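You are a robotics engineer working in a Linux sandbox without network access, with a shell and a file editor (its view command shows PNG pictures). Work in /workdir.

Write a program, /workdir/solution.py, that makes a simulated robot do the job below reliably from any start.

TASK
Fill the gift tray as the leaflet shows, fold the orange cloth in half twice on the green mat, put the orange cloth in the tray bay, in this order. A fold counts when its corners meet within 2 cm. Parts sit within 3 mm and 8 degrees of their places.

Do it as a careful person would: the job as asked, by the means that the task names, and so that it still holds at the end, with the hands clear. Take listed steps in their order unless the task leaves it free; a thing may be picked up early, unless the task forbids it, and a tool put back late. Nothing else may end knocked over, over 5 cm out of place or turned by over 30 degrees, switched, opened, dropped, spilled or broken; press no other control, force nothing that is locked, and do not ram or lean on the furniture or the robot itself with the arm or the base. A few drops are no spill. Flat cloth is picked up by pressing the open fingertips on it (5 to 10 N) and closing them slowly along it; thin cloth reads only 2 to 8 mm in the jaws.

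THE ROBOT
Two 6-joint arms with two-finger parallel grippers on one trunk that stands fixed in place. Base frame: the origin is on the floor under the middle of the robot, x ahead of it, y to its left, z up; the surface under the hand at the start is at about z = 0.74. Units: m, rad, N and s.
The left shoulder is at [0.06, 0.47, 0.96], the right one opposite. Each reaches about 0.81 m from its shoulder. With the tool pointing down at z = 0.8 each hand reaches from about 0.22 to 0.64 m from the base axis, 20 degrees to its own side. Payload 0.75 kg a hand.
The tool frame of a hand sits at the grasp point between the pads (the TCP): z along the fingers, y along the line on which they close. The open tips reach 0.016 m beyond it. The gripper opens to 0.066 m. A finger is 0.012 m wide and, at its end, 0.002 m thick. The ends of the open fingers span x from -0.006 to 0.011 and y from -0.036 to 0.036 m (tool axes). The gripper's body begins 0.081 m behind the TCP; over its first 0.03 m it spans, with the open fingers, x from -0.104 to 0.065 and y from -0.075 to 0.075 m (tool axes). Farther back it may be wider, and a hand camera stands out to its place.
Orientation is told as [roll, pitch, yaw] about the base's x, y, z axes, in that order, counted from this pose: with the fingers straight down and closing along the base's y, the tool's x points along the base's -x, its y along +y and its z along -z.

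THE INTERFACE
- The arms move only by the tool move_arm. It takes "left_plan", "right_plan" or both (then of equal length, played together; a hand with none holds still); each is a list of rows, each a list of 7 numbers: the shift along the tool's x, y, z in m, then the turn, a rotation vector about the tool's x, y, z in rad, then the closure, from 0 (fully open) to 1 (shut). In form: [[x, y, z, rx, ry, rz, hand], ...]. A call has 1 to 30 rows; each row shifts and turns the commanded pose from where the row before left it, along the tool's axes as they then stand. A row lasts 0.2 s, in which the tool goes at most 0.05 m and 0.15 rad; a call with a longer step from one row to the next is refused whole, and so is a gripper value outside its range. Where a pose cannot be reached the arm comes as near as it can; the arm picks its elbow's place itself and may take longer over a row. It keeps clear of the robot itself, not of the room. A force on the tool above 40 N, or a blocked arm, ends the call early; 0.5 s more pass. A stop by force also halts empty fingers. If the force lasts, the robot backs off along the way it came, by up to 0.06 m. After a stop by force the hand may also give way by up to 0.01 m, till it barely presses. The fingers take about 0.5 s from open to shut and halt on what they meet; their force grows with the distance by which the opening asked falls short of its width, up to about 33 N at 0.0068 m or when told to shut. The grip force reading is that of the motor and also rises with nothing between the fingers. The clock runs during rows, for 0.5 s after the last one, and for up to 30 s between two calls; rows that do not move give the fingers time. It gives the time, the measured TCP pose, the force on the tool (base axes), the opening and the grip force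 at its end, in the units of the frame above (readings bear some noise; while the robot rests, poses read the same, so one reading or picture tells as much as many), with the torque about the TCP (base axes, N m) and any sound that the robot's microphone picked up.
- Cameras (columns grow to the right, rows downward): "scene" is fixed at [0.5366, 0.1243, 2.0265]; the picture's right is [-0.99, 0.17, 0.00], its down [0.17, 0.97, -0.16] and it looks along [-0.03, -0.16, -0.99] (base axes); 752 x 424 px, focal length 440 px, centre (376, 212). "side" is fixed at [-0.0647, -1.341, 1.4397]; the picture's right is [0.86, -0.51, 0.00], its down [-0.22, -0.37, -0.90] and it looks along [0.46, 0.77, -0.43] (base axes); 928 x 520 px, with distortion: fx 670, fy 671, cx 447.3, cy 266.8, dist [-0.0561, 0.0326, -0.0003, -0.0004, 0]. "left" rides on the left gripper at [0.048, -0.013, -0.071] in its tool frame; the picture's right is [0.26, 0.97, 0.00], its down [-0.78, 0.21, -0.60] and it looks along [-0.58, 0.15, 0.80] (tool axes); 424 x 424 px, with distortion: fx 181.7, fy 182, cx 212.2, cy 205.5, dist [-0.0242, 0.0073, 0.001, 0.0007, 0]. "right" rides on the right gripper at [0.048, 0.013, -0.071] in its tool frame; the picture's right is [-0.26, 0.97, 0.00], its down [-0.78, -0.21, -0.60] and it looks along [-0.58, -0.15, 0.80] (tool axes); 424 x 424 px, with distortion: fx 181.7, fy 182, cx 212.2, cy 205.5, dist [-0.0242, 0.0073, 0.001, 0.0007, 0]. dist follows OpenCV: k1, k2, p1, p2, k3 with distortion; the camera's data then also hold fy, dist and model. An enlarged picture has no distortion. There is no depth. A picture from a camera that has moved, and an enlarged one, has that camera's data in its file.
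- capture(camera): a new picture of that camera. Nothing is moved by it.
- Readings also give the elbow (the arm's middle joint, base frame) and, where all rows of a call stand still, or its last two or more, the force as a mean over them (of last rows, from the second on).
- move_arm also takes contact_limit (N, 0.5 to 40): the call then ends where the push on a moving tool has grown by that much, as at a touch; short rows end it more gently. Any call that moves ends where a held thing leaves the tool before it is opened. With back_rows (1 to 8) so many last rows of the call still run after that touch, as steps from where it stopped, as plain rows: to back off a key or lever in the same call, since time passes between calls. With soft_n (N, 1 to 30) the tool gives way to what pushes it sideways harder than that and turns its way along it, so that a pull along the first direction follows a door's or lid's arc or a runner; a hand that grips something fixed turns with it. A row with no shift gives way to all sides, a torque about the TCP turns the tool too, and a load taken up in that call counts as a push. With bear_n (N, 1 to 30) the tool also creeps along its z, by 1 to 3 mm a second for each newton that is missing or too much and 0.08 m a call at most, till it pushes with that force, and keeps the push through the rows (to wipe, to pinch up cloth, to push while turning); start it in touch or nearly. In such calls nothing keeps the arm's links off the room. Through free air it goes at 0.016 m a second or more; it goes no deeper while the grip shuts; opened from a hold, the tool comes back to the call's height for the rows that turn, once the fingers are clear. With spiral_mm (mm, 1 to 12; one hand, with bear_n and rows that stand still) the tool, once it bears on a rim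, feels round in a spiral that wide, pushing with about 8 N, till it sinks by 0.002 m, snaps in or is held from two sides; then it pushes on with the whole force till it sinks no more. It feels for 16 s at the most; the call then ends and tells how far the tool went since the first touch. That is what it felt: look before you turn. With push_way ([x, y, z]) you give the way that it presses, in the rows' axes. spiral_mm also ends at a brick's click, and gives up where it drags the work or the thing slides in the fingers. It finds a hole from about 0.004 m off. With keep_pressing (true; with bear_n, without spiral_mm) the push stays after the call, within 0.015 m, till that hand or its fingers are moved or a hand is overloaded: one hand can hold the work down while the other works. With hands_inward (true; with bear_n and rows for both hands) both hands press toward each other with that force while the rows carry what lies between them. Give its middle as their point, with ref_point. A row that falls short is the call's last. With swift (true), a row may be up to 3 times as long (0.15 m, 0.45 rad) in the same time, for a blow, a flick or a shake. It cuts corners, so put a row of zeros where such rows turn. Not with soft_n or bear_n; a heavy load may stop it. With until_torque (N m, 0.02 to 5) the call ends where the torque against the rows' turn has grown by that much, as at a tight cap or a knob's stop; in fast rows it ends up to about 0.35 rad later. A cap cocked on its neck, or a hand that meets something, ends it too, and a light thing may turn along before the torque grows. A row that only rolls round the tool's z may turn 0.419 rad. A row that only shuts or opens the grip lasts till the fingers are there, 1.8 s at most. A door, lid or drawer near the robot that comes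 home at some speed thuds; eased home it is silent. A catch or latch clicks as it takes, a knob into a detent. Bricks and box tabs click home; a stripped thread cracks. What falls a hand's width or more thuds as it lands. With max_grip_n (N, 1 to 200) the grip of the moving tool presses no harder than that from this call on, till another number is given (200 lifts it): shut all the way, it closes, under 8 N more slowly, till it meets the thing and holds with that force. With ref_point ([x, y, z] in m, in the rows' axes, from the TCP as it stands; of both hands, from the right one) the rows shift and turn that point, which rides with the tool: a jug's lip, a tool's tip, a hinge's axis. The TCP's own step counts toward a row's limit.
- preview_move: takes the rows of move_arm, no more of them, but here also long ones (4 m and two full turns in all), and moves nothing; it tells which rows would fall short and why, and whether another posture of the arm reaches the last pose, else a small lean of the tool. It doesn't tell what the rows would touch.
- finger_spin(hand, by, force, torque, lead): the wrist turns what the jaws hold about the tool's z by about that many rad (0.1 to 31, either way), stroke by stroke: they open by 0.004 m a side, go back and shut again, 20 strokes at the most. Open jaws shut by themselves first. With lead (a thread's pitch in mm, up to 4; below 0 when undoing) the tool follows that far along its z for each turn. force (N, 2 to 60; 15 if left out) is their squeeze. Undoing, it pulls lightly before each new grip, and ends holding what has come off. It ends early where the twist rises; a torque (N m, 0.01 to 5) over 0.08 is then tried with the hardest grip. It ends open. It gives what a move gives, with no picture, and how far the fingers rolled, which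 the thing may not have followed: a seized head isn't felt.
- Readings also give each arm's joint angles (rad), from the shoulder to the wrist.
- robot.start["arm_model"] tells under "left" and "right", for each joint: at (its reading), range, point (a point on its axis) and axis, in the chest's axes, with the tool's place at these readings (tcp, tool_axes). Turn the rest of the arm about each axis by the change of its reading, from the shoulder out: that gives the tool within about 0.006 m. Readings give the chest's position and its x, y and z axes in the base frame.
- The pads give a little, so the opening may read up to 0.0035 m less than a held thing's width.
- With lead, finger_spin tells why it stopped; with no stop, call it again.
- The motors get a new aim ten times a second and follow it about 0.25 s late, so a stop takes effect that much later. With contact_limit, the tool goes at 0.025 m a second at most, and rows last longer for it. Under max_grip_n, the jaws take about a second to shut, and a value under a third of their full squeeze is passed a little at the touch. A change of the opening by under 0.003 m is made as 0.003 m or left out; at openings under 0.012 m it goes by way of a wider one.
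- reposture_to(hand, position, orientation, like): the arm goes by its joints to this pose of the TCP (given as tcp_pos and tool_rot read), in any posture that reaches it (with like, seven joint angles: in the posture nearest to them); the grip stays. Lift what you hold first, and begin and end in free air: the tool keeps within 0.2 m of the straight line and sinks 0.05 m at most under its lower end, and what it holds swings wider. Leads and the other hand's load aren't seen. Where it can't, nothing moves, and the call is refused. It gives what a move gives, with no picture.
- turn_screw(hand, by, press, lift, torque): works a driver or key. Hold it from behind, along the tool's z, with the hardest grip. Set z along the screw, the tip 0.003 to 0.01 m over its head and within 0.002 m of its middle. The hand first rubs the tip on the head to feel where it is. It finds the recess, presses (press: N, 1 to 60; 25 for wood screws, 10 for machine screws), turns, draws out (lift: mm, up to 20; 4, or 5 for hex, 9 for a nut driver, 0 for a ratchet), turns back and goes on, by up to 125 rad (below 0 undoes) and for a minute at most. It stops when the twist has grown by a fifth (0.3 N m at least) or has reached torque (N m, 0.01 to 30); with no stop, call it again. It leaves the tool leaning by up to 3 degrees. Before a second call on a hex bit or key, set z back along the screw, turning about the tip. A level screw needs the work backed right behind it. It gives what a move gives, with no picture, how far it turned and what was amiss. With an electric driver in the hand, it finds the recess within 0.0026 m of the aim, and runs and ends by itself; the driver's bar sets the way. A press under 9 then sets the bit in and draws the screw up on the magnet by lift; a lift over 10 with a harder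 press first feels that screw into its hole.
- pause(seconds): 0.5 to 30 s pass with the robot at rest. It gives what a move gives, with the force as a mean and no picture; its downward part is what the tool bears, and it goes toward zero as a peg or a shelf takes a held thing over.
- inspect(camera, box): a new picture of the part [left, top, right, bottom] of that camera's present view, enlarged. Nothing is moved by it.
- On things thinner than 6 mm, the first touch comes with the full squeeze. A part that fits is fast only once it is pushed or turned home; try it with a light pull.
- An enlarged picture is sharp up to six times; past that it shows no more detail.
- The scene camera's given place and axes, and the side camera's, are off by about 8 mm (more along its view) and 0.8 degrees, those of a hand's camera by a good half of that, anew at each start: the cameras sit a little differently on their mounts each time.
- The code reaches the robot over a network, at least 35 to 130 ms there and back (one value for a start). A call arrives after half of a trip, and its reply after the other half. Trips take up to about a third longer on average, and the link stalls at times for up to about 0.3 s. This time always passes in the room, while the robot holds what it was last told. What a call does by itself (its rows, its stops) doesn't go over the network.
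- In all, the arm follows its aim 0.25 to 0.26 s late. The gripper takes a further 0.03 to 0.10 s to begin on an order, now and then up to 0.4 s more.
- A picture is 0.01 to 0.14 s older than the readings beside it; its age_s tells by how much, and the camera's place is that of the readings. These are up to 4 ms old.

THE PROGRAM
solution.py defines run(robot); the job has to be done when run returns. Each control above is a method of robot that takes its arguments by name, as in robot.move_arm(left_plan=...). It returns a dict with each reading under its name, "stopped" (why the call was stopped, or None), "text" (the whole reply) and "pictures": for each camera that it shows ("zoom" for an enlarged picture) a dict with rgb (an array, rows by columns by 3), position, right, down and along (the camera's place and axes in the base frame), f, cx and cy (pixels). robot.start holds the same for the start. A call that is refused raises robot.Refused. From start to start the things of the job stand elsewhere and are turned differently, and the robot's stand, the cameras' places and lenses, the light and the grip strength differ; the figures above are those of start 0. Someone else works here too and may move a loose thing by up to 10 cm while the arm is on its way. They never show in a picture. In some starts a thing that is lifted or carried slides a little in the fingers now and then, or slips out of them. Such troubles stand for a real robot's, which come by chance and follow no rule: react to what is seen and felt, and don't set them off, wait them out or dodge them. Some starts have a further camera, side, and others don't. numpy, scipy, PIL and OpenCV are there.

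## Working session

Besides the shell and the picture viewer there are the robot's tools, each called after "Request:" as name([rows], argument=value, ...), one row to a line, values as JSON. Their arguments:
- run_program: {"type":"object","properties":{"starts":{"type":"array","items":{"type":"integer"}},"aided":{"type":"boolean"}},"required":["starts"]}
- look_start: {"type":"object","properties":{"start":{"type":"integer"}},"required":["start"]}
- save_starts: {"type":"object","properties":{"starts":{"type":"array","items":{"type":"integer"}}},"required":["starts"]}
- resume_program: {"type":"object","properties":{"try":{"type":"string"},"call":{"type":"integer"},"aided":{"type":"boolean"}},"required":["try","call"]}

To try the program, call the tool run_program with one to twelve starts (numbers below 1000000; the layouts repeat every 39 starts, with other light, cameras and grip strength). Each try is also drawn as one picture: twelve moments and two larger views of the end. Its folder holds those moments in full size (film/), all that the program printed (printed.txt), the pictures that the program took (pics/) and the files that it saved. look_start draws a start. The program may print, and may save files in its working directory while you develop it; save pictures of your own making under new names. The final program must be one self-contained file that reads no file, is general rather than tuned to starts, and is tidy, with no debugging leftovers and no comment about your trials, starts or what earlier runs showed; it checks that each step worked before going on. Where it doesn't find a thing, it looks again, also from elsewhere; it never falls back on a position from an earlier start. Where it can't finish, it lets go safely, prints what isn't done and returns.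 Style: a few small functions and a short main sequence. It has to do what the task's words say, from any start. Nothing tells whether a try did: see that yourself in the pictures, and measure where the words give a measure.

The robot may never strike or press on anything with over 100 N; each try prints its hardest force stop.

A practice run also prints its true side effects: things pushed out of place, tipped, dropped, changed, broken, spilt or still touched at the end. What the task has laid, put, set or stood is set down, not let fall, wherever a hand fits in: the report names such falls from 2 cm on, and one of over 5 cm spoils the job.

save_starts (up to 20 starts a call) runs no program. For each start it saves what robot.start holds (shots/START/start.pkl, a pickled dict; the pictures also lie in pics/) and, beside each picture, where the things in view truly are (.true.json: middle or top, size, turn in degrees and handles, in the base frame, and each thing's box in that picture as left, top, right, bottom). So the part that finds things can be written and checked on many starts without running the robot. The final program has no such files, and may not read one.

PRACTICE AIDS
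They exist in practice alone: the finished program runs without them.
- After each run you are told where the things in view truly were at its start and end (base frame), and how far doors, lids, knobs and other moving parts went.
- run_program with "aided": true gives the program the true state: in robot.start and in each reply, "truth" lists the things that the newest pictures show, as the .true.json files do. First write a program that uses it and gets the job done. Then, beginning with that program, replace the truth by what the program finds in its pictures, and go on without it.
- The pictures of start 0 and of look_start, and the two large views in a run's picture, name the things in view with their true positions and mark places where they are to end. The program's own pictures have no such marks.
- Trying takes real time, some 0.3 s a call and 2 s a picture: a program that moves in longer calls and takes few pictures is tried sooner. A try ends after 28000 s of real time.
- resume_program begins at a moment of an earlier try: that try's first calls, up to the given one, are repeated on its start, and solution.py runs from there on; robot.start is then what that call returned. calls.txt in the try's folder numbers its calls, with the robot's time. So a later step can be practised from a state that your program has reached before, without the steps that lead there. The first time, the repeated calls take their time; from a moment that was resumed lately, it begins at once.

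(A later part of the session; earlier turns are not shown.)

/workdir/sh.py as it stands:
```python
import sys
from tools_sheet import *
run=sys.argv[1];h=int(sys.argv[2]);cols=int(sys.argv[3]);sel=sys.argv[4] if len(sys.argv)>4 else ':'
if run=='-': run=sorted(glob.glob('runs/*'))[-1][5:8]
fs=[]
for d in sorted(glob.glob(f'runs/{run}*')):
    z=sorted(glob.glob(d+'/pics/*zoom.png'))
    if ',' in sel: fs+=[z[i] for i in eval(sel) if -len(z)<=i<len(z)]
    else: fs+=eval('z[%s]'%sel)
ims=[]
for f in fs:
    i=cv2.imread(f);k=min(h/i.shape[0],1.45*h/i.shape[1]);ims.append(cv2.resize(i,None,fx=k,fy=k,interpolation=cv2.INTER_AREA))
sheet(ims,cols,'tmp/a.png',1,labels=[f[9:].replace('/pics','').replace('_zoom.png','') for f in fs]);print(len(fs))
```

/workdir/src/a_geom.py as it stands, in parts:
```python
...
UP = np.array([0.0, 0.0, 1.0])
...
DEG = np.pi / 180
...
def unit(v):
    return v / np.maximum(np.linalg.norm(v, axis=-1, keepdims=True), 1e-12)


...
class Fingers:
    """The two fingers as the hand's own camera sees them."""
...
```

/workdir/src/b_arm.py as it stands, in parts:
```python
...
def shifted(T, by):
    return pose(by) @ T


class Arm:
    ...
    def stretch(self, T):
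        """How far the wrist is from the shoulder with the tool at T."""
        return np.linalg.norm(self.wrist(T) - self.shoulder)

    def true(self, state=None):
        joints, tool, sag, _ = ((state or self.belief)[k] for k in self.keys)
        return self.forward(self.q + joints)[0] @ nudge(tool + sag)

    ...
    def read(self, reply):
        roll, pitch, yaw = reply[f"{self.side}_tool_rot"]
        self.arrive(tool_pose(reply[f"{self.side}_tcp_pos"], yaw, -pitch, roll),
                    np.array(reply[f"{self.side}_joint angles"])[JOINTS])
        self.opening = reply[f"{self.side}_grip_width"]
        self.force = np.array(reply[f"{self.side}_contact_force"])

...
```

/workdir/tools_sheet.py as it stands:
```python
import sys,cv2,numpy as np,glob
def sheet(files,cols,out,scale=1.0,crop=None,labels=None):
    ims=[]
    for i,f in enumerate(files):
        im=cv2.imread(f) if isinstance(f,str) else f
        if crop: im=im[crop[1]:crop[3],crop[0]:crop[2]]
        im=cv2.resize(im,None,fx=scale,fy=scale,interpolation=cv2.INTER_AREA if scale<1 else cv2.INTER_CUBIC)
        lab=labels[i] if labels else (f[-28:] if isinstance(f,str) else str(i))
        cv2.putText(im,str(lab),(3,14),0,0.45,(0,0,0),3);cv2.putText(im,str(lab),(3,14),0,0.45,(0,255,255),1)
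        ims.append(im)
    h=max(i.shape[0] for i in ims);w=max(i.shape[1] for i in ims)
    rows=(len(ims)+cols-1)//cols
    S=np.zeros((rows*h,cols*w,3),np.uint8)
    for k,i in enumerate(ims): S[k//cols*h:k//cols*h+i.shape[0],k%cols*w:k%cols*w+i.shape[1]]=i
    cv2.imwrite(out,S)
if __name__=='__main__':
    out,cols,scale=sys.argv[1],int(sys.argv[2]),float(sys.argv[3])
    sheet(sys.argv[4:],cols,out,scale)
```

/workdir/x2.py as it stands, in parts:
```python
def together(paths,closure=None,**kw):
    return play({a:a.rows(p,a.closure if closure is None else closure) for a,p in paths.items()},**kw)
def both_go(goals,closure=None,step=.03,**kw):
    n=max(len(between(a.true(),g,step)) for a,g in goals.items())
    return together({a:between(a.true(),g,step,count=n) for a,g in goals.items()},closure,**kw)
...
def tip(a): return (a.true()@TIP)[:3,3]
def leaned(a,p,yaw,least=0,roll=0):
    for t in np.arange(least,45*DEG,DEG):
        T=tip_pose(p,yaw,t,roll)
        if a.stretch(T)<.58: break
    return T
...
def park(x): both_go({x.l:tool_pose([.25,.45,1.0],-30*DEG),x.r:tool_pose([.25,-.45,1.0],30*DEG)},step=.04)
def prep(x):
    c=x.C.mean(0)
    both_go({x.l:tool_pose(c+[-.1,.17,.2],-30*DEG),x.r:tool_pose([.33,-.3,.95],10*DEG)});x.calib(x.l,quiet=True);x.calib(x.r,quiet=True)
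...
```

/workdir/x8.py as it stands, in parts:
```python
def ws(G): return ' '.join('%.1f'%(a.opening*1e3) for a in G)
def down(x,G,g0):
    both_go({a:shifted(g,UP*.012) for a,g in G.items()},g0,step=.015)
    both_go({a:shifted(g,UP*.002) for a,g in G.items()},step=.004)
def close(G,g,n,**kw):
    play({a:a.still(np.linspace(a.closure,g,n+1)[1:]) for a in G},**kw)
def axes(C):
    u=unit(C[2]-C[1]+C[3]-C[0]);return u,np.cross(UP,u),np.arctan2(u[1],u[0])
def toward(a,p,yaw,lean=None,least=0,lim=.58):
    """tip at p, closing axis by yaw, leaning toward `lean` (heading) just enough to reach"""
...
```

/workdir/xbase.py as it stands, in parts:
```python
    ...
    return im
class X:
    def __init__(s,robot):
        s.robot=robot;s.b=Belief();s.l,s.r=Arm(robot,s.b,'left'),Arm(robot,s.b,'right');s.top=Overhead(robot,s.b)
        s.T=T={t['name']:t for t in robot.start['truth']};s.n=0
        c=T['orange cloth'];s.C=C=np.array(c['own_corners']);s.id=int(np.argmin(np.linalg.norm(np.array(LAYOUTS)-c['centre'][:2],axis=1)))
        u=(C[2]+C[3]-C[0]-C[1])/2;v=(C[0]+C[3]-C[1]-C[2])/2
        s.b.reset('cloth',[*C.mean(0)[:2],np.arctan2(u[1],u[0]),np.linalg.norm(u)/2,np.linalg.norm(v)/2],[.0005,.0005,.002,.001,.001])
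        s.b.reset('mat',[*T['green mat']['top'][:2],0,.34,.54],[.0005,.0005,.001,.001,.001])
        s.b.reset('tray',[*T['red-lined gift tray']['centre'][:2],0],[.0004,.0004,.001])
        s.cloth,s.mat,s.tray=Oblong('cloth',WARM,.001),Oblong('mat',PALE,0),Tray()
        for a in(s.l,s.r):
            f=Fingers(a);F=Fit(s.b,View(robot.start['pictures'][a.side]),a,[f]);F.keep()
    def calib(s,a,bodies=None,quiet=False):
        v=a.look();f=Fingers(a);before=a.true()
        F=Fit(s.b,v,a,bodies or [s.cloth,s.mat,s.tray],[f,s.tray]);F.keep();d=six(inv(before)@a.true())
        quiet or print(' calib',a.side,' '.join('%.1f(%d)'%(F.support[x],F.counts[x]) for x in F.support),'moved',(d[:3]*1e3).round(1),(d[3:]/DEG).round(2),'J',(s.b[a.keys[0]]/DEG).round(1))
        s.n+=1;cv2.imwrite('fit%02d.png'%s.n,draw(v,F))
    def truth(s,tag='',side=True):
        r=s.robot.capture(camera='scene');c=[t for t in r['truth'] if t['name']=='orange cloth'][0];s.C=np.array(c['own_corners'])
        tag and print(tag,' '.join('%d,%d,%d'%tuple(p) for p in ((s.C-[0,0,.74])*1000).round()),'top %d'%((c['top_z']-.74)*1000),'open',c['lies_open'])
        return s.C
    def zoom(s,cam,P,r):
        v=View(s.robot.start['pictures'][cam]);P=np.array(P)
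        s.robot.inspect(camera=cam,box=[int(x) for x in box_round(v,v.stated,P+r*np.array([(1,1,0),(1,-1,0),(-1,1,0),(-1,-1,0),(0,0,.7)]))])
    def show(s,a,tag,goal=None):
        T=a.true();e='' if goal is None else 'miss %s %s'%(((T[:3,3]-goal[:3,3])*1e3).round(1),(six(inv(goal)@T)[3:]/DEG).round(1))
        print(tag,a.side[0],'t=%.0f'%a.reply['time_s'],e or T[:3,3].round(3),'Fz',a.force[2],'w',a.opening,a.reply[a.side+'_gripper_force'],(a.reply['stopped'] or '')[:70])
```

Request:
run_program(starts=[5,20,2,15], aided=true)

```text
start 5: the program ran to its end; ended at 46 s after 35 calls; force stops 0; side effects: none; picture: runs/019_start5/film.png
truly, at the start (base frame, m): incense stand middle [0.571, -0.185, 0.757], turned -166.0 degrees; blue powder jar middle [0.32, -0.198, 0.765], turned -90.0 degrees; brass bell middle [0.617, -0.125, 0.779], turned -62.0 degrees; green powder jar middle [0.441, -0.178, 0.765], turned 174.0 degrees; brass candlestick middle [0.299, -0.141, 0.763], turned -158.0 degrees; white candle middle [0.416, -0.128, 0.765], turned -14.0 degrees; stubby incense stick middle [0.486, -0.141, 0.758], turned 44.0 degrees; orange cloth middle [0.451, 0.092, 0.742], its own corners [[0.266, 0.24, 0.74], [0.297, -0.089, 0.74], [0.636, -0.057, 0.74], [0.604, 0.272, 0.74]], 100% lying open; green mat top [0.547, -0.08, 0.74], turned -90.0 degrees; tray bay top [0.365, -0.385, 0.745], turned -90.0 degrees; red-lined gift tray middle [0.396, -0.385, 0.752], turned -90.0 degrees; leaflet middle [0.772, -0.26, 0.873], turned -94.0 degrees
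truly, at the end (base frame, m): incense stand middle [0.571, -0.185, 0.757], turned -166.0 degrees; blue powder jar middle [0.32, -0.198, 0.765], turned -90.0 degrees; brass bell middle [0.617, -0.125, 0.779], turned -62.0 degrees; green powder jar middle [0.441, -0.178, 0.765], turned 174.0 degrees; brass candlestick middle [0.297, -0.143, 0.763], turned -154.0 degrees; white candle middle [0.416, -0.128, 0.765], turned -14.0 degrees; stubby incense stick middle [0.486, -0.141, 0.758], turned 44.0 degrees; orange cloth middle [0.373, 0.021, 0.746], its own corners [[0.4, -0.15, 0.74], [0.457, -0.141, 0.747], [0.488, 0.189, 0.744], [0.396, 0.182, 0.74]], 55% lying open; green mat top [0.547, -0.08, 0.74], turned -90.0 degrees; tray bay top [0.365, -0.385, 0.745], turned -90.0 degrees; red-lined gift tray middle [0.396, -0.385, 0.752], turned -90.0 degrees; floor fan vanes middle [0.447, 0.785, 0.99], turned to 0.0 degrees (shut 0.0, open 180.0); gold parcel middle [0.337, -0.775, 0.757], turned -85.0 degrees
truly, parts that move: floor fan vanes turns from 0 (shut) to 180 (open) degrees: 0 at the start, 0 to 0 on the way, 0 at the end
pressed 269,244,0 295,-85,0 634,-59,0 608,271,0 top 16 open 1.0
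   w 66.1 66.1 near [130, 200] far [131, 200]
.4 274,235,0 287,-68,0 627,-61,0 613,261,0 top 22 open 0.95
   w 38.3 38.7 near [118, 185] far [118, 204]
shut 276,228,0 288,-60,0 628,-53,0 615,254,0 top 24 open 0.9
   w 24.5 24.7 near [110, 178] far [111, 197]
hung 464,-148,85 473,-149,3 524,178,0 483,184,84 top 193 open 0.1
held 1.6 1.6
laid l t=36 miss [ 1.1 -2.9  2.8] [ 0.3  0.7 -0.5] Fz 2.4 w 0.0016 30.1 
laid r t=36 miss [0.8 3.2 2.3] [-0.1 -0.3  0.3] Fz -1.9 w 0.0016 29.8 
folded 400,-150,0 457,-141,7 488,189,4 396,182,0 top 54 open 0.55
gaps [-57.  -9.  -7.] [-92.  -7.  -4.]

start 20: the program ran to its end; ended at 55 s after 42 calls; force stops 0; side effects: none; picture: runs/019_start20/film.png
truly, at the start (base frame, m): incense stand middle [0.441, -0.216, 0.757], turned 123.0 degrees; blue powder jar middle [0.556, -0.294, 0.765], turned 106.0 degrees; brass bell middle [0.447, -0.288, 0.779], turned -110.0 degrees; green powder jar middle [0.585, -0.22, 0.765], turned -39.0 degrees; brass candlestick middle [0.362, -0.216, 0.763], turned 79.0 degrees; white candle middle [0.36, -0.303, 0.765], turned -97.0 degrees; stubby incense stick middle [0.3, -0.198, 0.758], turned -62.0 degrees; orange cloth middle [0.436, 0.045, 0.742], its own corners [[0.227, 0.156, 0.74], [0.318, -0.161, 0.74], [0.645, -0.068, 0.74], [0.554, 0.25, 0.74]], 100% lying open; green mat top [0.547, -0.18, 0.74], turned -90.0 degrees; tray bay top [0.365, -0.485, 0.745], turned -90.0 degrees; red-lined gift tray middle [0.396, -0.485, 0.752], turned -90.0 degrees
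truly, at the end (base frame, m): incense stand middle [0.441, -0.216, 0.757], turned 123.0 degrees; blue powder jar middle [0.556, -0.294, 0.765], turned 106.0 degrees; brass bell middle [0.447, -0.288, 0.779], turned -110.0 degrees; green powder jar middle [0.585, -0.22, 0.765], turned -39.0 degrees; brass candlestick middle [0.362, -0.216, 0.763], turned 79.0 degrees; white candle middle [0.36, -0.303, 0.765], turned -97.0 degrees; stubby incense stick middle [0.3, -0.198, 0.758], turned -62.0 degrees; orange cloth middle [0.367, 0.022, 0.746], its own corners [[0.425, -0.147, 0.74], [0.434, -0.144, 0.758], [0.427, 0.195, 0.743], [0.441, 0.187, 0.74]], 40% lying open; green mat top [0.547, -0.18, 0.74], turned -90.0 degrees; tray bay top [0.365, -0.485, 0.745], turned -90.0 degrees; floor fan vanes middle [0.447, 0.684, 0.99], turned to 0.0 degrees (shut 0.0, open 180.0); red-lined gift tray middle [0.396, -0.485, 0.752], turned -90.0 degrees
truly, parts that move: floor fan vanes turns from 0 (shut) to 180 (open) degrees: 0 at the start, 0 to 0 on the way, 0 at the end
seed 233,145,0 318,-148,0 644,-53,0 559,238,0 top 28 open 0.93
   w 41.8 41.0 near [119, 186] far [119, 185]
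pressed 230,143,0 315,-148,0 644,-60,0 555,245,0 top 19 open 0.95
   w 66.0 66.0 near [152, 151] far [158, 160]
shut 241,108,0 313,-113,0 637,-14,0 565,212,0 top 22 open 0.72
   w 1.6 1.6 near [114, 118] far [124, 113]
hung 460,-147,46 483,-135,51 505,194,69 475,185,52 top 190 open 0.1
held 1.6 1.6
laid l t=46 miss [ 1.1 -2.8  4.3] [ 0.2  0.5 -0.4] Fz 3.2 w 0.0016 24.1 
laid r t=46 miss [2.3 1.8 3.1] [ 0.1 -0.5 -0.1] Fz 1.8 w 0.0016 23.9 
folded 425,-147,0 434,-144,18 427,195,3 441,187,0 top 19 open 0.4
gaps [ -9.  -3. -18.] [14. -8. -3.]

start 2: the program ran to its end; ended at 35 s after 26 calls; force stops 0; side effects: gift cloth is still touched; picture: runs/019_start2/film.png
truly, at the start (base frame, m): incense stand middle [0.601, -0.203, 0.757], turned -21.0 degrees; blue powder jar middle [0.372, -0.249, 0.765], turned -67.0 degrees; brass bell middle [0.476, -0.261, 0.779], turned 106.0 degrees; green powder jar middle [0.256, -0.228, 0.765], turned 7.0 degrees; brass candlestick middle [0.311, -0.165, 0.763], turned -98.0 degrees; white candle middle [0.548, -0.214, 0.765], turned -125.0 degrees; stubby incense stick middle [0.307, -0.244, 0.758], turned 132.0 degrees; orange cloth middle [0.407, 0.073, 0.742], its own corners [[0.226, 0.225, 0.74], [0.249, -0.104, 0.74], [0.588, -0.081, 0.74], [0.565, 0.249, 0.74]], 100% lying open; green mat top [0.547, -0.13, 0.74], turned -90.0 degrees; tray bay top [0.365, -0.435, 0.745], turned -90.0 degrees; red-lined gift tray middle [0.396, -0.435, 0.752], turned -90.0 degrees
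truly, at the end (base frame, m): incense stand middle [0.601, -0.203, 0.757], turned -21.0 degrees; blue powder jar middle [0.372, -0.249, 0.765], turned -67.0 degrees; brass bell middle [0.476, -0.261, 0.779], turned 106.0 degrees; green powder jar middle [0.256, -0.228, 0.765], turned 7.0 degrees; brass candlestick middle [0.311, -0.165, 0.763], turned -98.0 degrees; white candle middle [0.548, -0.214, 0.765], turned -125.0 degrees; stubby incense stick middle [0.307, -0.244, 0.758], turned 132.0 degrees; orange cloth middle [0.413, 0.051, 0.741], its own corners [[0.242, 0.184, 0.74], [0.237, -0.087, 0.74], [0.577, -0.106, 0.74], [0.58, 0.196, 0.74]], 88% lying open; green mat top [0.547, -0.13, 0.74], turned -90.0 degrees; tray bay top [0.365, -0.435, 0.745], turned -90.0 degrees
seed 245,235,0 242,-85,0 582,-84,0 585,222,0 top 25 open 0.97
   w 26.6 24.8 near [129, 191] far [109, 197]
pressed 221,187,0 268,-135,0 605,-87,0 557,238,0 top 16 open 0.99
   w 66.1 66.1 near [131, 194] far [161, 167]
shut 242,184,0 237,-87,0 577,-106,0 580,196,0 top 18 open 0.88
   w 1.4 0.0 near [116, 155] far [121, 181]

start 15: the program ran to its end; ended at 43 s after 34 calls; force stops 0; side effects: none; picture: runs/019_start15/film.png
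truly, at the start (base frame, m): incense stand middle [0.546, -0.187, 0.757], turned 12.0 degrees; blue powder jar middle [0.389, -0.192, 0.765], turned -138.0 degrees; brass bell middle [0.647, -0.26, 0.779], turned -146.0 degrees; green powder jar middle [0.542, -0.258, 0.765], turned -66.0 degrees; brass candlestick middle [0.369, -0.274, 0.763], turned 18.0 degrees; white candle middle [0.29, -0.215, 0.765], turned 85.0 degrees; stubby incense stick middle [0.472, -0.289, 0.758], turned -131.0 degrees; orange cloth middle [0.448, 0.077, 0.742], its own corners [[0.265, 0.227, 0.74], [0.292, -0.102, 0.74], [0.631, -0.074, 0.74], [0.603, 0.255, 0.74]], 100% lying open; green mat top [0.597, -0.13, 0.74], turned -90.0 degrees; tray bay top [0.415, -0.435, 0.745], turned -90.0 degrees; red-lined gift tray middle [0.446, -0.435, 0.752], turned -90.0 degrees
truly, at the end (base frame, m): incense stand middle [0.546, -0.187, 0.757], turned 12.0 degrees; blue powder jar middle [0.389, -0.192, 0.765], turned -138.0 degrees; brass bell middle [0.647, -0.26, 0.779], turned -146.0 degrees; green powder jar middle [0.542, -0.258, 0.765], turned -66.0 degrees; brass candlestick middle [0.369, -0.274, 0.763], turned 18.0 degrees; white candle middle [0.29, -0.215, 0.765], turned 85.0 degrees; stubby incense stick middle [0.472, -0.289, 0.758], turned -131.0 degrees; orange cloth middle [0.376, 0.02, 0.742], its own corners [[0.395, -0.151, 0.74], [0.492, -0.151, 0.74], [0.497, 0.189, 0.74], [0.4, 0.187, 0.74]], 60% lying open; green mat top [0.597, -0.13, 0.74], turned -90.0 degrees; tray bay top [0.415, -0.435, 0.745], turned -90.0 degrees; red-lined gift tray middle [0.446, -0.435, 0.752], turned -90.0 degrees; floor fan vanes middle [0.497, 0.735, 0.99], turned to 0.0 degrees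 (shut 0.0, open 180.0)
truly, parts that move: floor fan vanes turns from 0 (shut) to 180 (open) degrees: 0 at the start, 0 to 0 on the way, 0 at the end
down 265,227,0 290,-98,0 630,-75,0 604,255,0 top 17 open 1.0
   w 66.0 66.0 near [127, 199] far [131, 200]
.4 269,221,0 281,-84,0 621,-76,0 608,242,0 top 24 open 0.95
   w 37.7 37.9 near [120, 186] far [118, 200]
shut 273,203,0 279,-68,0 620,-59,0 609,216,0 top 25 open 0.83
   w 1.9 1.9 near [101, 170] far [94, 181]
hung 482,-146,87 497,-146,0 522,186,0 507,185,90 top 195 open 0.11
held 1.9 1.9
laid l t=34 miss [ 3.  -1.9  3.2] [0.1 0.3 0.1] Fz 3.4 w 0.0019 4.1 
laid r t=34 miss [1.8 0.1 4.2] [ 0.1 -0.3  0.5] Fz 3.2 w 0.0019 4.8 
folded 395,-151,0 492,-151,0 497,189,0 400,187,0 top 20 open 0.6
gaps [-97.   0.   0.] [-97.  -2.   0.]
```

```bash
cd /workdir && python3 sh.py - 280 6
```

```text
28
```

View /workdir/tmp/a.png

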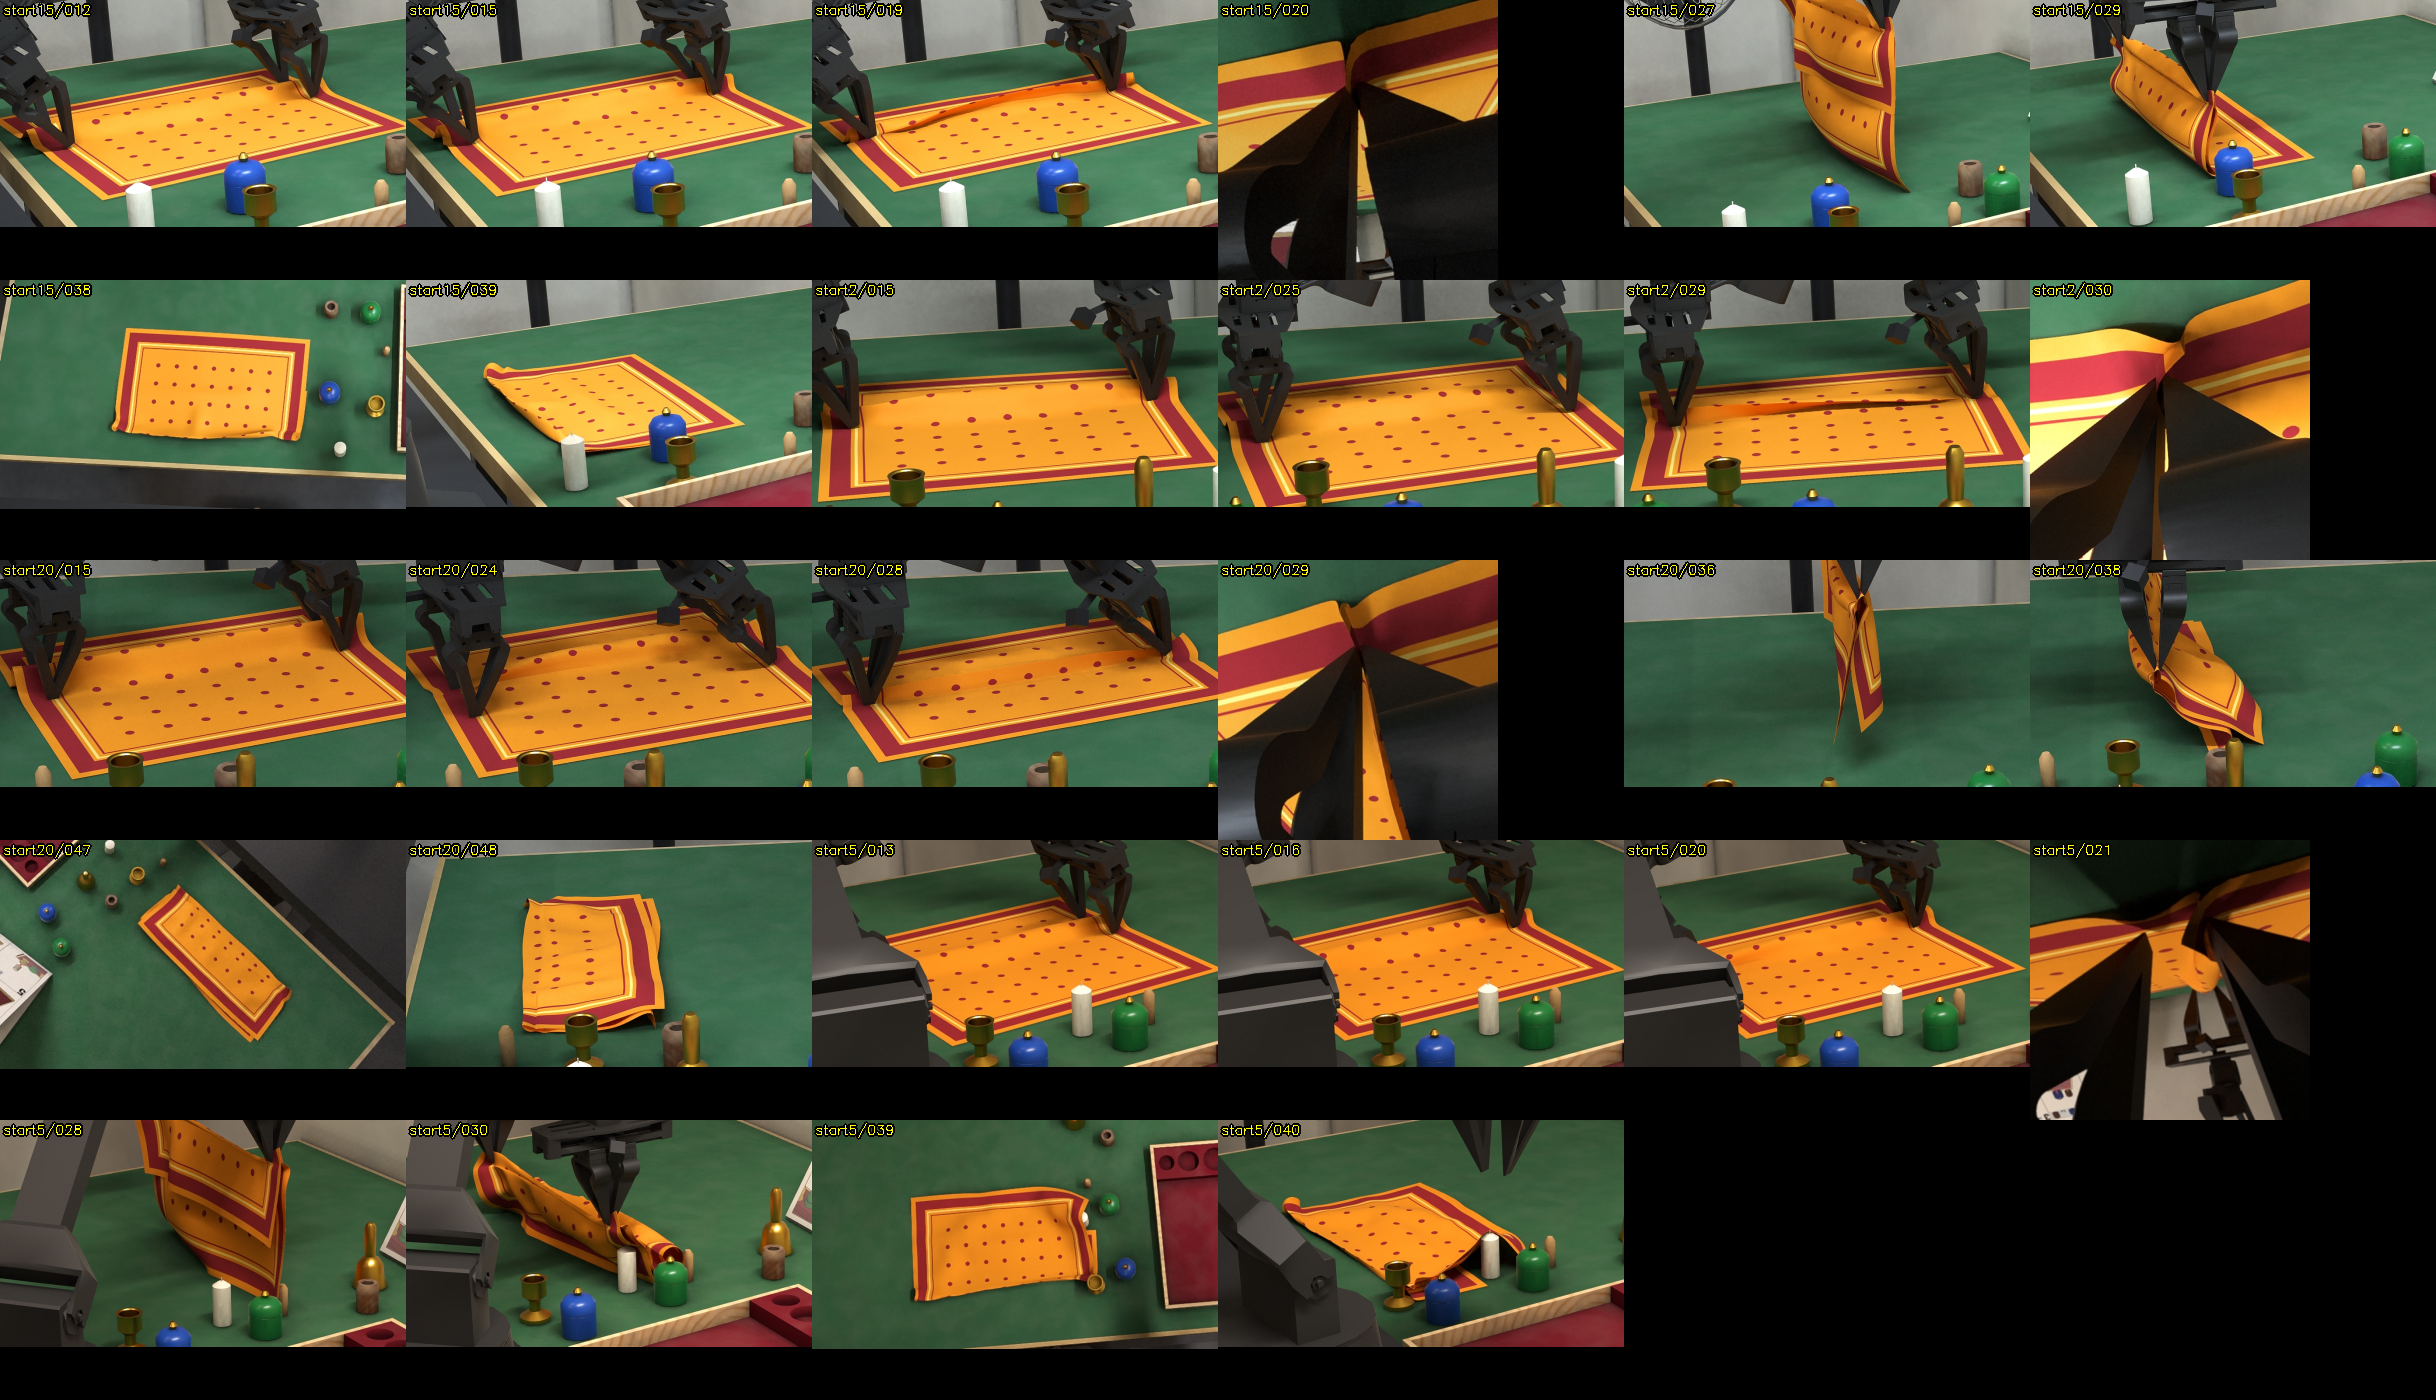

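```bash
cd /workdir && ls runs/018_start15/pics | head -50 | tr '\n' ' '; cat runs/018_start15/calls.txt | tr '\n' ';'
```

```text
000_left.json 000_left.png 000_right.json 000_right.png 000_scene.json 000_scene.png 000_side.json 000_side.png 002_left.json 002_left.png 003_right.json 003_right.png 004_scene.json 004_scene.png 006_left.json 006_left.png 007_right.json 007_right.png 012_scene.json 012_scene.png 013_zoom.json 013_zoom.png 016_zoom.json 016_zoom.png 019_scene.json 019_scene.png 020_zoom.json 020_zoom.png 021_zoom.json 021_zoom.png 027_scene.json 027_scene.png 028_zoom.json 028_zoom.png 030_zoom.json 030_zoom.png 038_scene.json 038_scene.png 039_zoom.json 039_zoom.png 040_zoom.json 040_zoom.png 1 2.6 s move_arm;2 2.6 s capture;3 2.9 s capture;4 3.1 s capture;5 6.8 s move_arm;6 6.9 s capture;7 7.0 s capture;8 9.0 s move_arm;9 10.1 s move_arm;10 11.5 s move_arm;11 11.5 s capture;12 11.6 s inspect;13 19.3 s move_arm;14 19.3 s inspect;15 27.3 s move_arm;16 27.3 s capture;17 27.4 s inspect;18 27.5 s inspect;19 29.0 s move_arm;20 31.0 s move_arm;21 34.4 s move_arm;22 35.2 s move_arm;23 35.2 s capture;24 35.3 s inspect;25 37.9 s move_arm;26 38.0 s inspect;27 40.1 s move_arm;28 41.3 s move_arm;29 42.7 s move_arm;30 43.9 s move_arm;31 48.8 s move_arm;32 48.8 s capture;33 48.9 s inspect;34 48.9 s inspect;
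```

```bash
cd /workdir && cat > solution.py <<'E'
def run(robot):
    def t(tag):
        r=robot.capture(camera='scene');c=[t for t in r['truth'] if t['name']=='orange cloth'][0];print(tag,c)
    print(robot.start['text'])
    t('shut')
    import numpy as np
    def z():
        p=robot.capture(camera='side')['pictures']['side'];d=np.array([.45,.08,.76])-p['position'];u=p['cx']+p['f']*(d@p['right'])/(d@p['along']);v=p['cy']+p['f']*(d@p['down'])/(d@p['along'])
        robot.inspect(camera='side',box=[int(u-90),int(v-50),int(u+90),int(v+50)])
    for k in range(4):
        r=robot.move_arm(left_plan=[[0,0,-.012,0,0,0,1]],right_plan=[[0,0,-.012,0,0,0,1]]);t('up %s'%r['right_tcp_pos']);z()
E
```

```text
(no output)
```

Request:
resume_program(try="018_start15", call=15, aided=true)

```text
start 15: the program ran to its end; ended at 31 s after 17 calls; force stops 0; side effects: gift cloth is still touched; picture: runs/020_start15/film.png
truly, at the start (base frame, m): incense stand middle [0.546, -0.187, 0.757], turned 12.0 degrees; blue powder jar middle [0.389, -0.192, 0.765], turned -138.0 degrees; brass bell middle [0.647, -0.26, 0.779], turned -146.0 degrees; green powder jar middle [0.542, -0.258, 0.765], turned -66.0 degrees; brass candlestick middle [0.369, -0.274, 0.763], turned 18.0 degrees; white candle middle [0.29, -0.215, 0.765], turned 85.0 degrees; stubby incense stick middle [0.472, -0.289, 0.758], turned -131.0 degrees; orange cloth middle [0.448, 0.077, 0.742], its own corners [[0.265, 0.227, 0.74], [0.292, -0.102, 0.74], [0.631, -0.074, 0.74], [0.603, 0.255, 0.74]], 100% lying open; green mat top [0.597, -0.13, 0.74], turned -90.0 degrees; tray bay top [0.415, -0.435, 0.745], turned -90.0 degrees; red-lined gift tray middle [0.446,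 -0.435, 0.752], turned -90.0 degrees
truly, at the end (base frame, m): incense stand middle [0.546, -0.187, 0.757], turned 12.0 degrees; blue powder jar middle [0.389, -0.192, 0.765], turned -138.0 degrees; brass bell middle [0.647, -0.26, 0.779], turned -146.0 degrees; green powder jar middle [0.542, -0.258, 0.765], turned -66.0 degrees; brass candlestick middle [0.369, -0.274, 0.763], turned 18.0 degrees; white candle middle [0.29, -0.215, 0.765], turned 85.0 degrees; stubby incense stick middle [0.472, -0.289, 0.758], turned -131.0 degrees; orange cloth middle [0.434, 0.079, 0.745], its own corners [[0.252, 0.179, 0.74], [0.283, -0.068, 0.74], [0.618, -0.017, 0.74], [0.589, 0.221, 0.74]], 75% lying open; green mat top [0.597, -0.13, 0.74], turned -90.0 degrees; tray bay top [0.415, -0.435, 0.745], turned -90.0 degrees; leaflet middle [0.832, -0.195, 0.873], turned -93.0 degrees
ol_rot: [-0.019, -0.539, 0.084]
left_contact_force: [-7.8, 8.9, 9.9]
left_mean force: [-7.86, 7.71, 9.04]
left_torque: [-0.25, -0.07, -0.15]
left_grip_width: 0.0019
left_gripper_force: 11.2
left_joint angles: [0.74, 1.133, 0.0, 0.768, -0.48, 0.901, 1.054]
left_elbow: [0.2789, 0.2701, 1.033]
right_tcp_pos: [0.3051, 0.0759, 0.7597]
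right_tool_rot: [0.04, -0.169, 0.035]
right_contact_force: [-3.3, -9.6, 7.2]
right_mean force: [-1.8, -5.94, 8.3]
right_torque: [0.11, -0.05, 0.02]
right_grip_width: 0.0019
right_gripper_force: 12.9
right_joint angles: [1.196, 1.075, 0.0, 0.813, -0.152, 1.152, 1.21]
right_elbow: [0.1669, -0.1979, 1.0502]
left joints allow a turn about the tool's z of: [4.014, -1.92]
right joints allow a turn about the tool's z of: [1.745, -4.189]
chest position: [-0.0003, 0.0001, 0.9599]
chest axes: [[1.0, 0.0, 0.0002], [0.0, 1.0, 0.0001], [-0.0002, -0.0001, 1.0]]
shut {'name': 'orange cloth', 'centre': [0.454, 0.081, 0.741], 'corners': [[0.631, -0.028, 0.74], [0.617, 0.215, 0.74], [0.278, 0.19, 0.74], [0.293, -0.057, 0.74]], 'top_z': 0.757, 'own_corners': [[0.278, 0.19, 0.74], [0.293, -0.057, 0.74], [0.631, -0.028, 0.74], [0.617, 0.215, 0.74]], 'lies_open': 0.75}
up [0.304, 0.0742, 0.7597] {'name': 'orange cloth', 'centre': [0.451, 0.081, 0.741], 'corners': [[0.63, -0.024, 0.74], [0.613, 0.216, 0.74], [0.274, 0.189, 0.74], [0.292, -0.06, 0.74]], 'top_z': 0.757, 'own_corners': [[0.274, 0.189, 0.74], [0.292, -0.06, 0.74], [0.63, -0.024, 0.74], [0.613, 0.216, 0.74]], 'lies_open': 0.75}
up [0.297, 0.0697, 0.7604] {'name': 'orange cloth', 'centre': [0.443, 0.08, 0.741], 'corners': [[0.625, -0.02, 0.74], [0.601, 0.22, 0.74], [0.263, 0.185, 0.74], [0.289, -0.068, 0.74]], 'top_z': 0.758, 'own_corners': [[0.263, 0.185, 0.74], [0.289, -0.068, 0.74], [0.625, -0.02, 0.74], [0.601, 0.22, 0.74]], 'lies_open': 0.76}
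up [0.2958, 0.069, 0.7717] {'name': 'orange cloth', 'centre': [0.438, 0.079, 0.743], 'corners': [[0.623, -0.019, 0.74], [0.595, 0.22, 0.74], [0.257, 0.182, 0.74], [0.288, -0.07, 0.74]], 'top_z': 0.769, 'own_corners': [[0.257, 0.182, 0.74], [0.288, -0.07, 0.74], [0.623, -0.019, 0.74], [0.595, 0.22, 0.74]], 'lies_open': 0.75}
up [0.2938, 0.0692, 0.7838] {'name': 'orange cloth', 'centre': [0.434, 0.079, 0.745], 'corners': [[0.619, -0.017, 0.74], [0.589, 0.221, 0.74], [0.252, 0.179, 0.74], [0.284, -0.068, 0.74]], 'top_z': 0.781, 'own_corners': [[0.252, 0.179, 0.74], [0.284, -0.068, 0.74], [0.619, -0.017, 0.74], [0.589, 0.221, 0.74]], 'lies_open': 0.76}
```

```bash
cd /workdir && python3 sh.py - 560 2
```

```text
4
```

View /workdir/tmp/a.png

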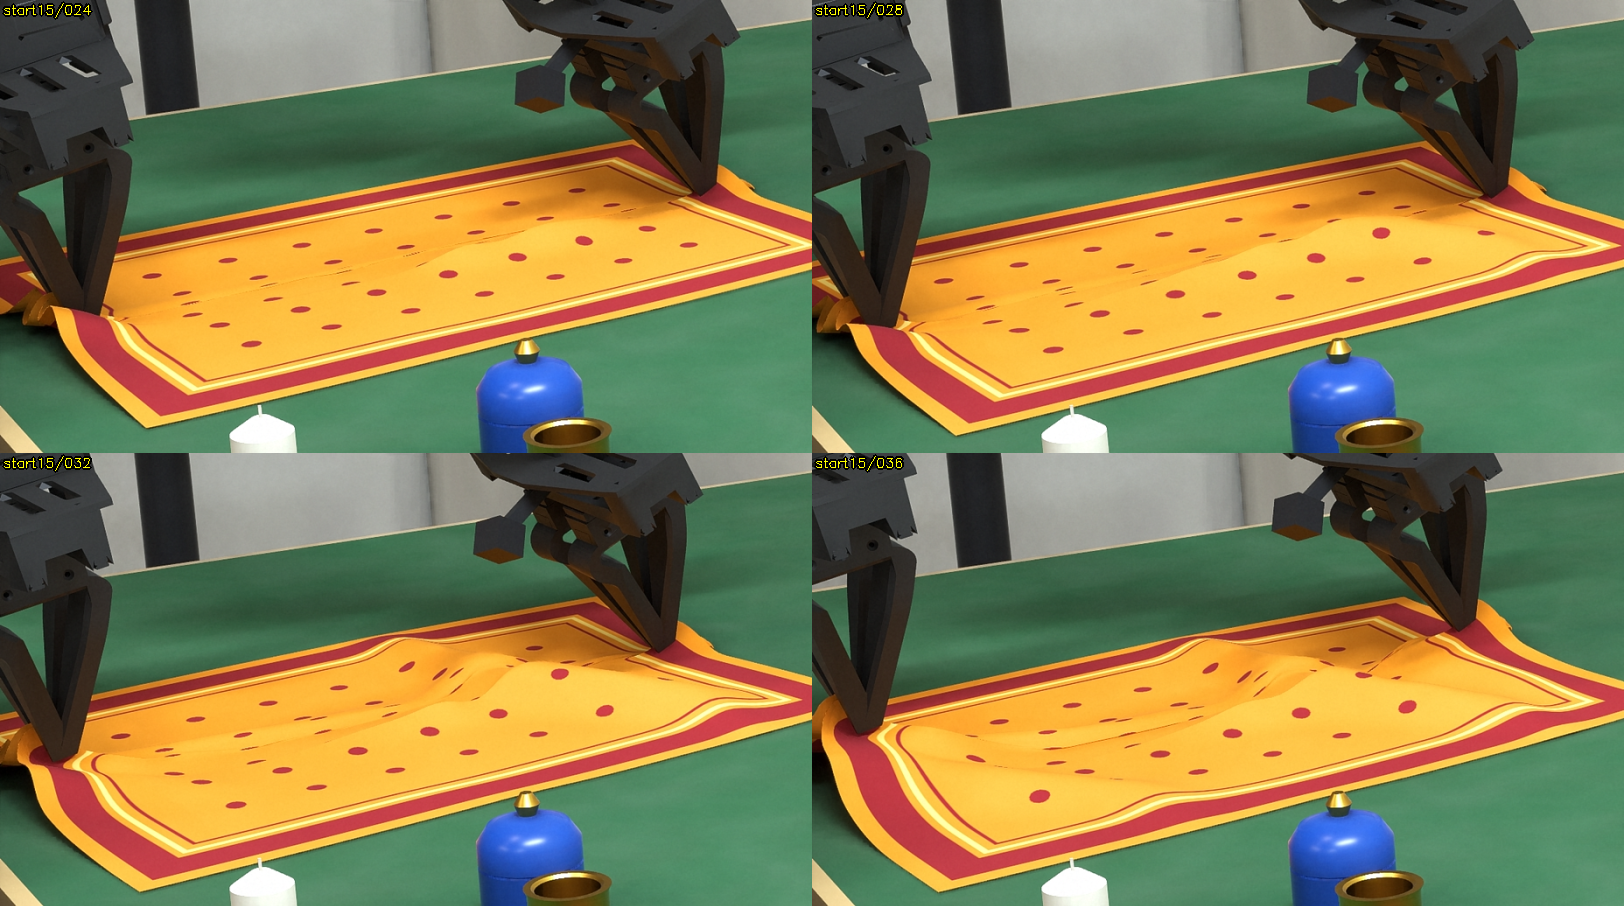

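```bash
cd /workdir && python3 - <<'E'
s=open('xbase.py').read()
s=s.replace('''class X:
    def __init__(s,robot):
        s.robot=robot;''','''class Counted:
    def __init__(s,robot,start=None,n=0): s._r=robot;s.start=start or robot.start;s.n=n;s.Refused=robot.Refused
    def __getattr__(s,k):
        f=getattr(s._r,k)
        def g(**kw):
            s.n+=1;return f(**kw)
        return g
def slim(st):
    out={k:v for k,v in st.items() if k!='pictures'}
    out['pictures']={c:{**p,'rgb':p['rgb'].shape} for c,p in st['pictures'].items()}
    return out
def resumed(robot):
    import base64,zlib
    d=pickle.loads(zlib.decompress(base64.b64decode(CP)));st=d['start']
    for p in st['pictures'].values(): p['rgb']=np.zeros(p['rgb'],np.uint8)
    x=X(Counted(robot,st,d['n']),False)
    x.b.update(d['b']);x.b.slots,x.b.cov=d['slots'],d['cov'];x.v=d['v']
    for a in(x.l,x.r): a.__dict__.update(d[a.side])
    return x
class X:
    def cp(s,tag=''):
        d=dict(start=slim(s.robot.start),n=s.robot.n,b=dict(s.b),slots=s.b.slots,cov=s.b.cov,v=s.v)
        for a in(s.l,s.r): d[a.side]={k:getattr(a,k) for k in('q','aim','slack','closure','opening')}
        pickle.dump(d,open('cp_%d.pkl'%s.robot.n,'wb'));print('checkpoint',tag,s.robot.n)
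    def __init__(s,robot,fresh=True):
        if fresh: robot=Counted(robot)
        s.v={};s.robot=robot;''')
s=s.replace("        for a in(s.l,s.r):\n            f=Fingers(a)","        for a in(s.l,s.r)*fresh:\n            f=Fingers(a)")
open('xbase.py','w').write(s)
E
cat > mk.sh <<'E'
#!/bin/bash
# usage: [CP=runs/NNN_startS/cp_N.pkl] ./mk.sh files...
cat src/a_geom.py src/b_arm.py xbase.py "$@" > solution.py
[ -n "$CP" ] && python3 -c "import zlib,base64;print('CP=',repr(base64.b64encode(zlib.compress(open('$CP','rb').read()))))" >> solution.py
python3 -m py_compile solution.py
E
cat > x10r.py <<'E'
def press_close(G,f=4):
    close(G,0,4,bear_n=f);close(G,1,10,bear_n=f)
    if max(a.opening for a in G)>.006: close(G,1,4,bear_n=f)
def run(robot):
    x=X(robot);prep(x);l,r=x.l,x.r
    kind={30:'x',20:'diag',2:'x',15:'diag'}[x.id]
    C=x.truth('start');u,v,yaw=axes(C);sg={l:1,r:-1};far={l:C[3],r:C[2]};near={l:C[0],r:C[1]}
    if kind=='x':
        off={a:-u*.039-v*sg[a]*.016 for a in sg};Y={a:yaw-sg[a]*90*DEG for a in sg}
    else:
        off={a:-unit(u+v*sg[a])*.046 for a in sg};Y={a:yaw-sg[a]*45*DEG for a in sg}
    # fold the near edge away from the robot or the far edge toward it
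    G={a:leaned(a,far[a]+off[a],Y[a]) for a in sg}
    print('stretch',[round(a.stretch(g),3) for a,g in G.items()])
    both_go({a:shifted(g,UP*.09) for a,g in G.items()},0)
    for a in G: x.calib(a,quiet=True)
    down(x,G,0);x.cp('down');press_close(G)
    for a in G: x.show(a,'shut',G[a])
    x.truth('shut');x.zoom('side',tip(r),.06)
    if min(a.opening for a in G)<.0005: return
    both_go({a:shifted(a.true(),UP*.03) for a in G},step=.015)
    P0={a:far[a]+off[a] for a in G};P1={a:near[a]+off[a]*[0,1,0]+u*.01 for a in G}
    def at(a,t): return toward(a,P0[a]+(P1[a]-P0[a])*(1-np.cos(t*np.pi))/2+UP*(.012+.10*np.sin(t*np.pi)),Y[a])
    together({a:[at(a,t) for t in np.linspace(.1,.5,9)] for a in G});x.zoom('side',C.mean(0),.17)
    together({a:[at(a,t) for t in np.linspace(.55,1,10)] for a in G});x.zoom('side',C.mean(0),.17);print(ws(G));x.truth('over');x.cp('over')
    close(G,.6,3);both_go({a:shifted(a.true(),UP*.08) for a in G});park(x)
    C=x.truth('folded');print('gaps',((C[0]-C[3])*1e3).round(),((C[1]-C[2])*1e3).round());c=C.mean(0)+u*.08
    x.zoom('scene',c,.19);x.zoom('side',c,.17);x.cp('folded')
E
./mk.sh x2.py x8.py x10r.py
```

```text
(no output)
```

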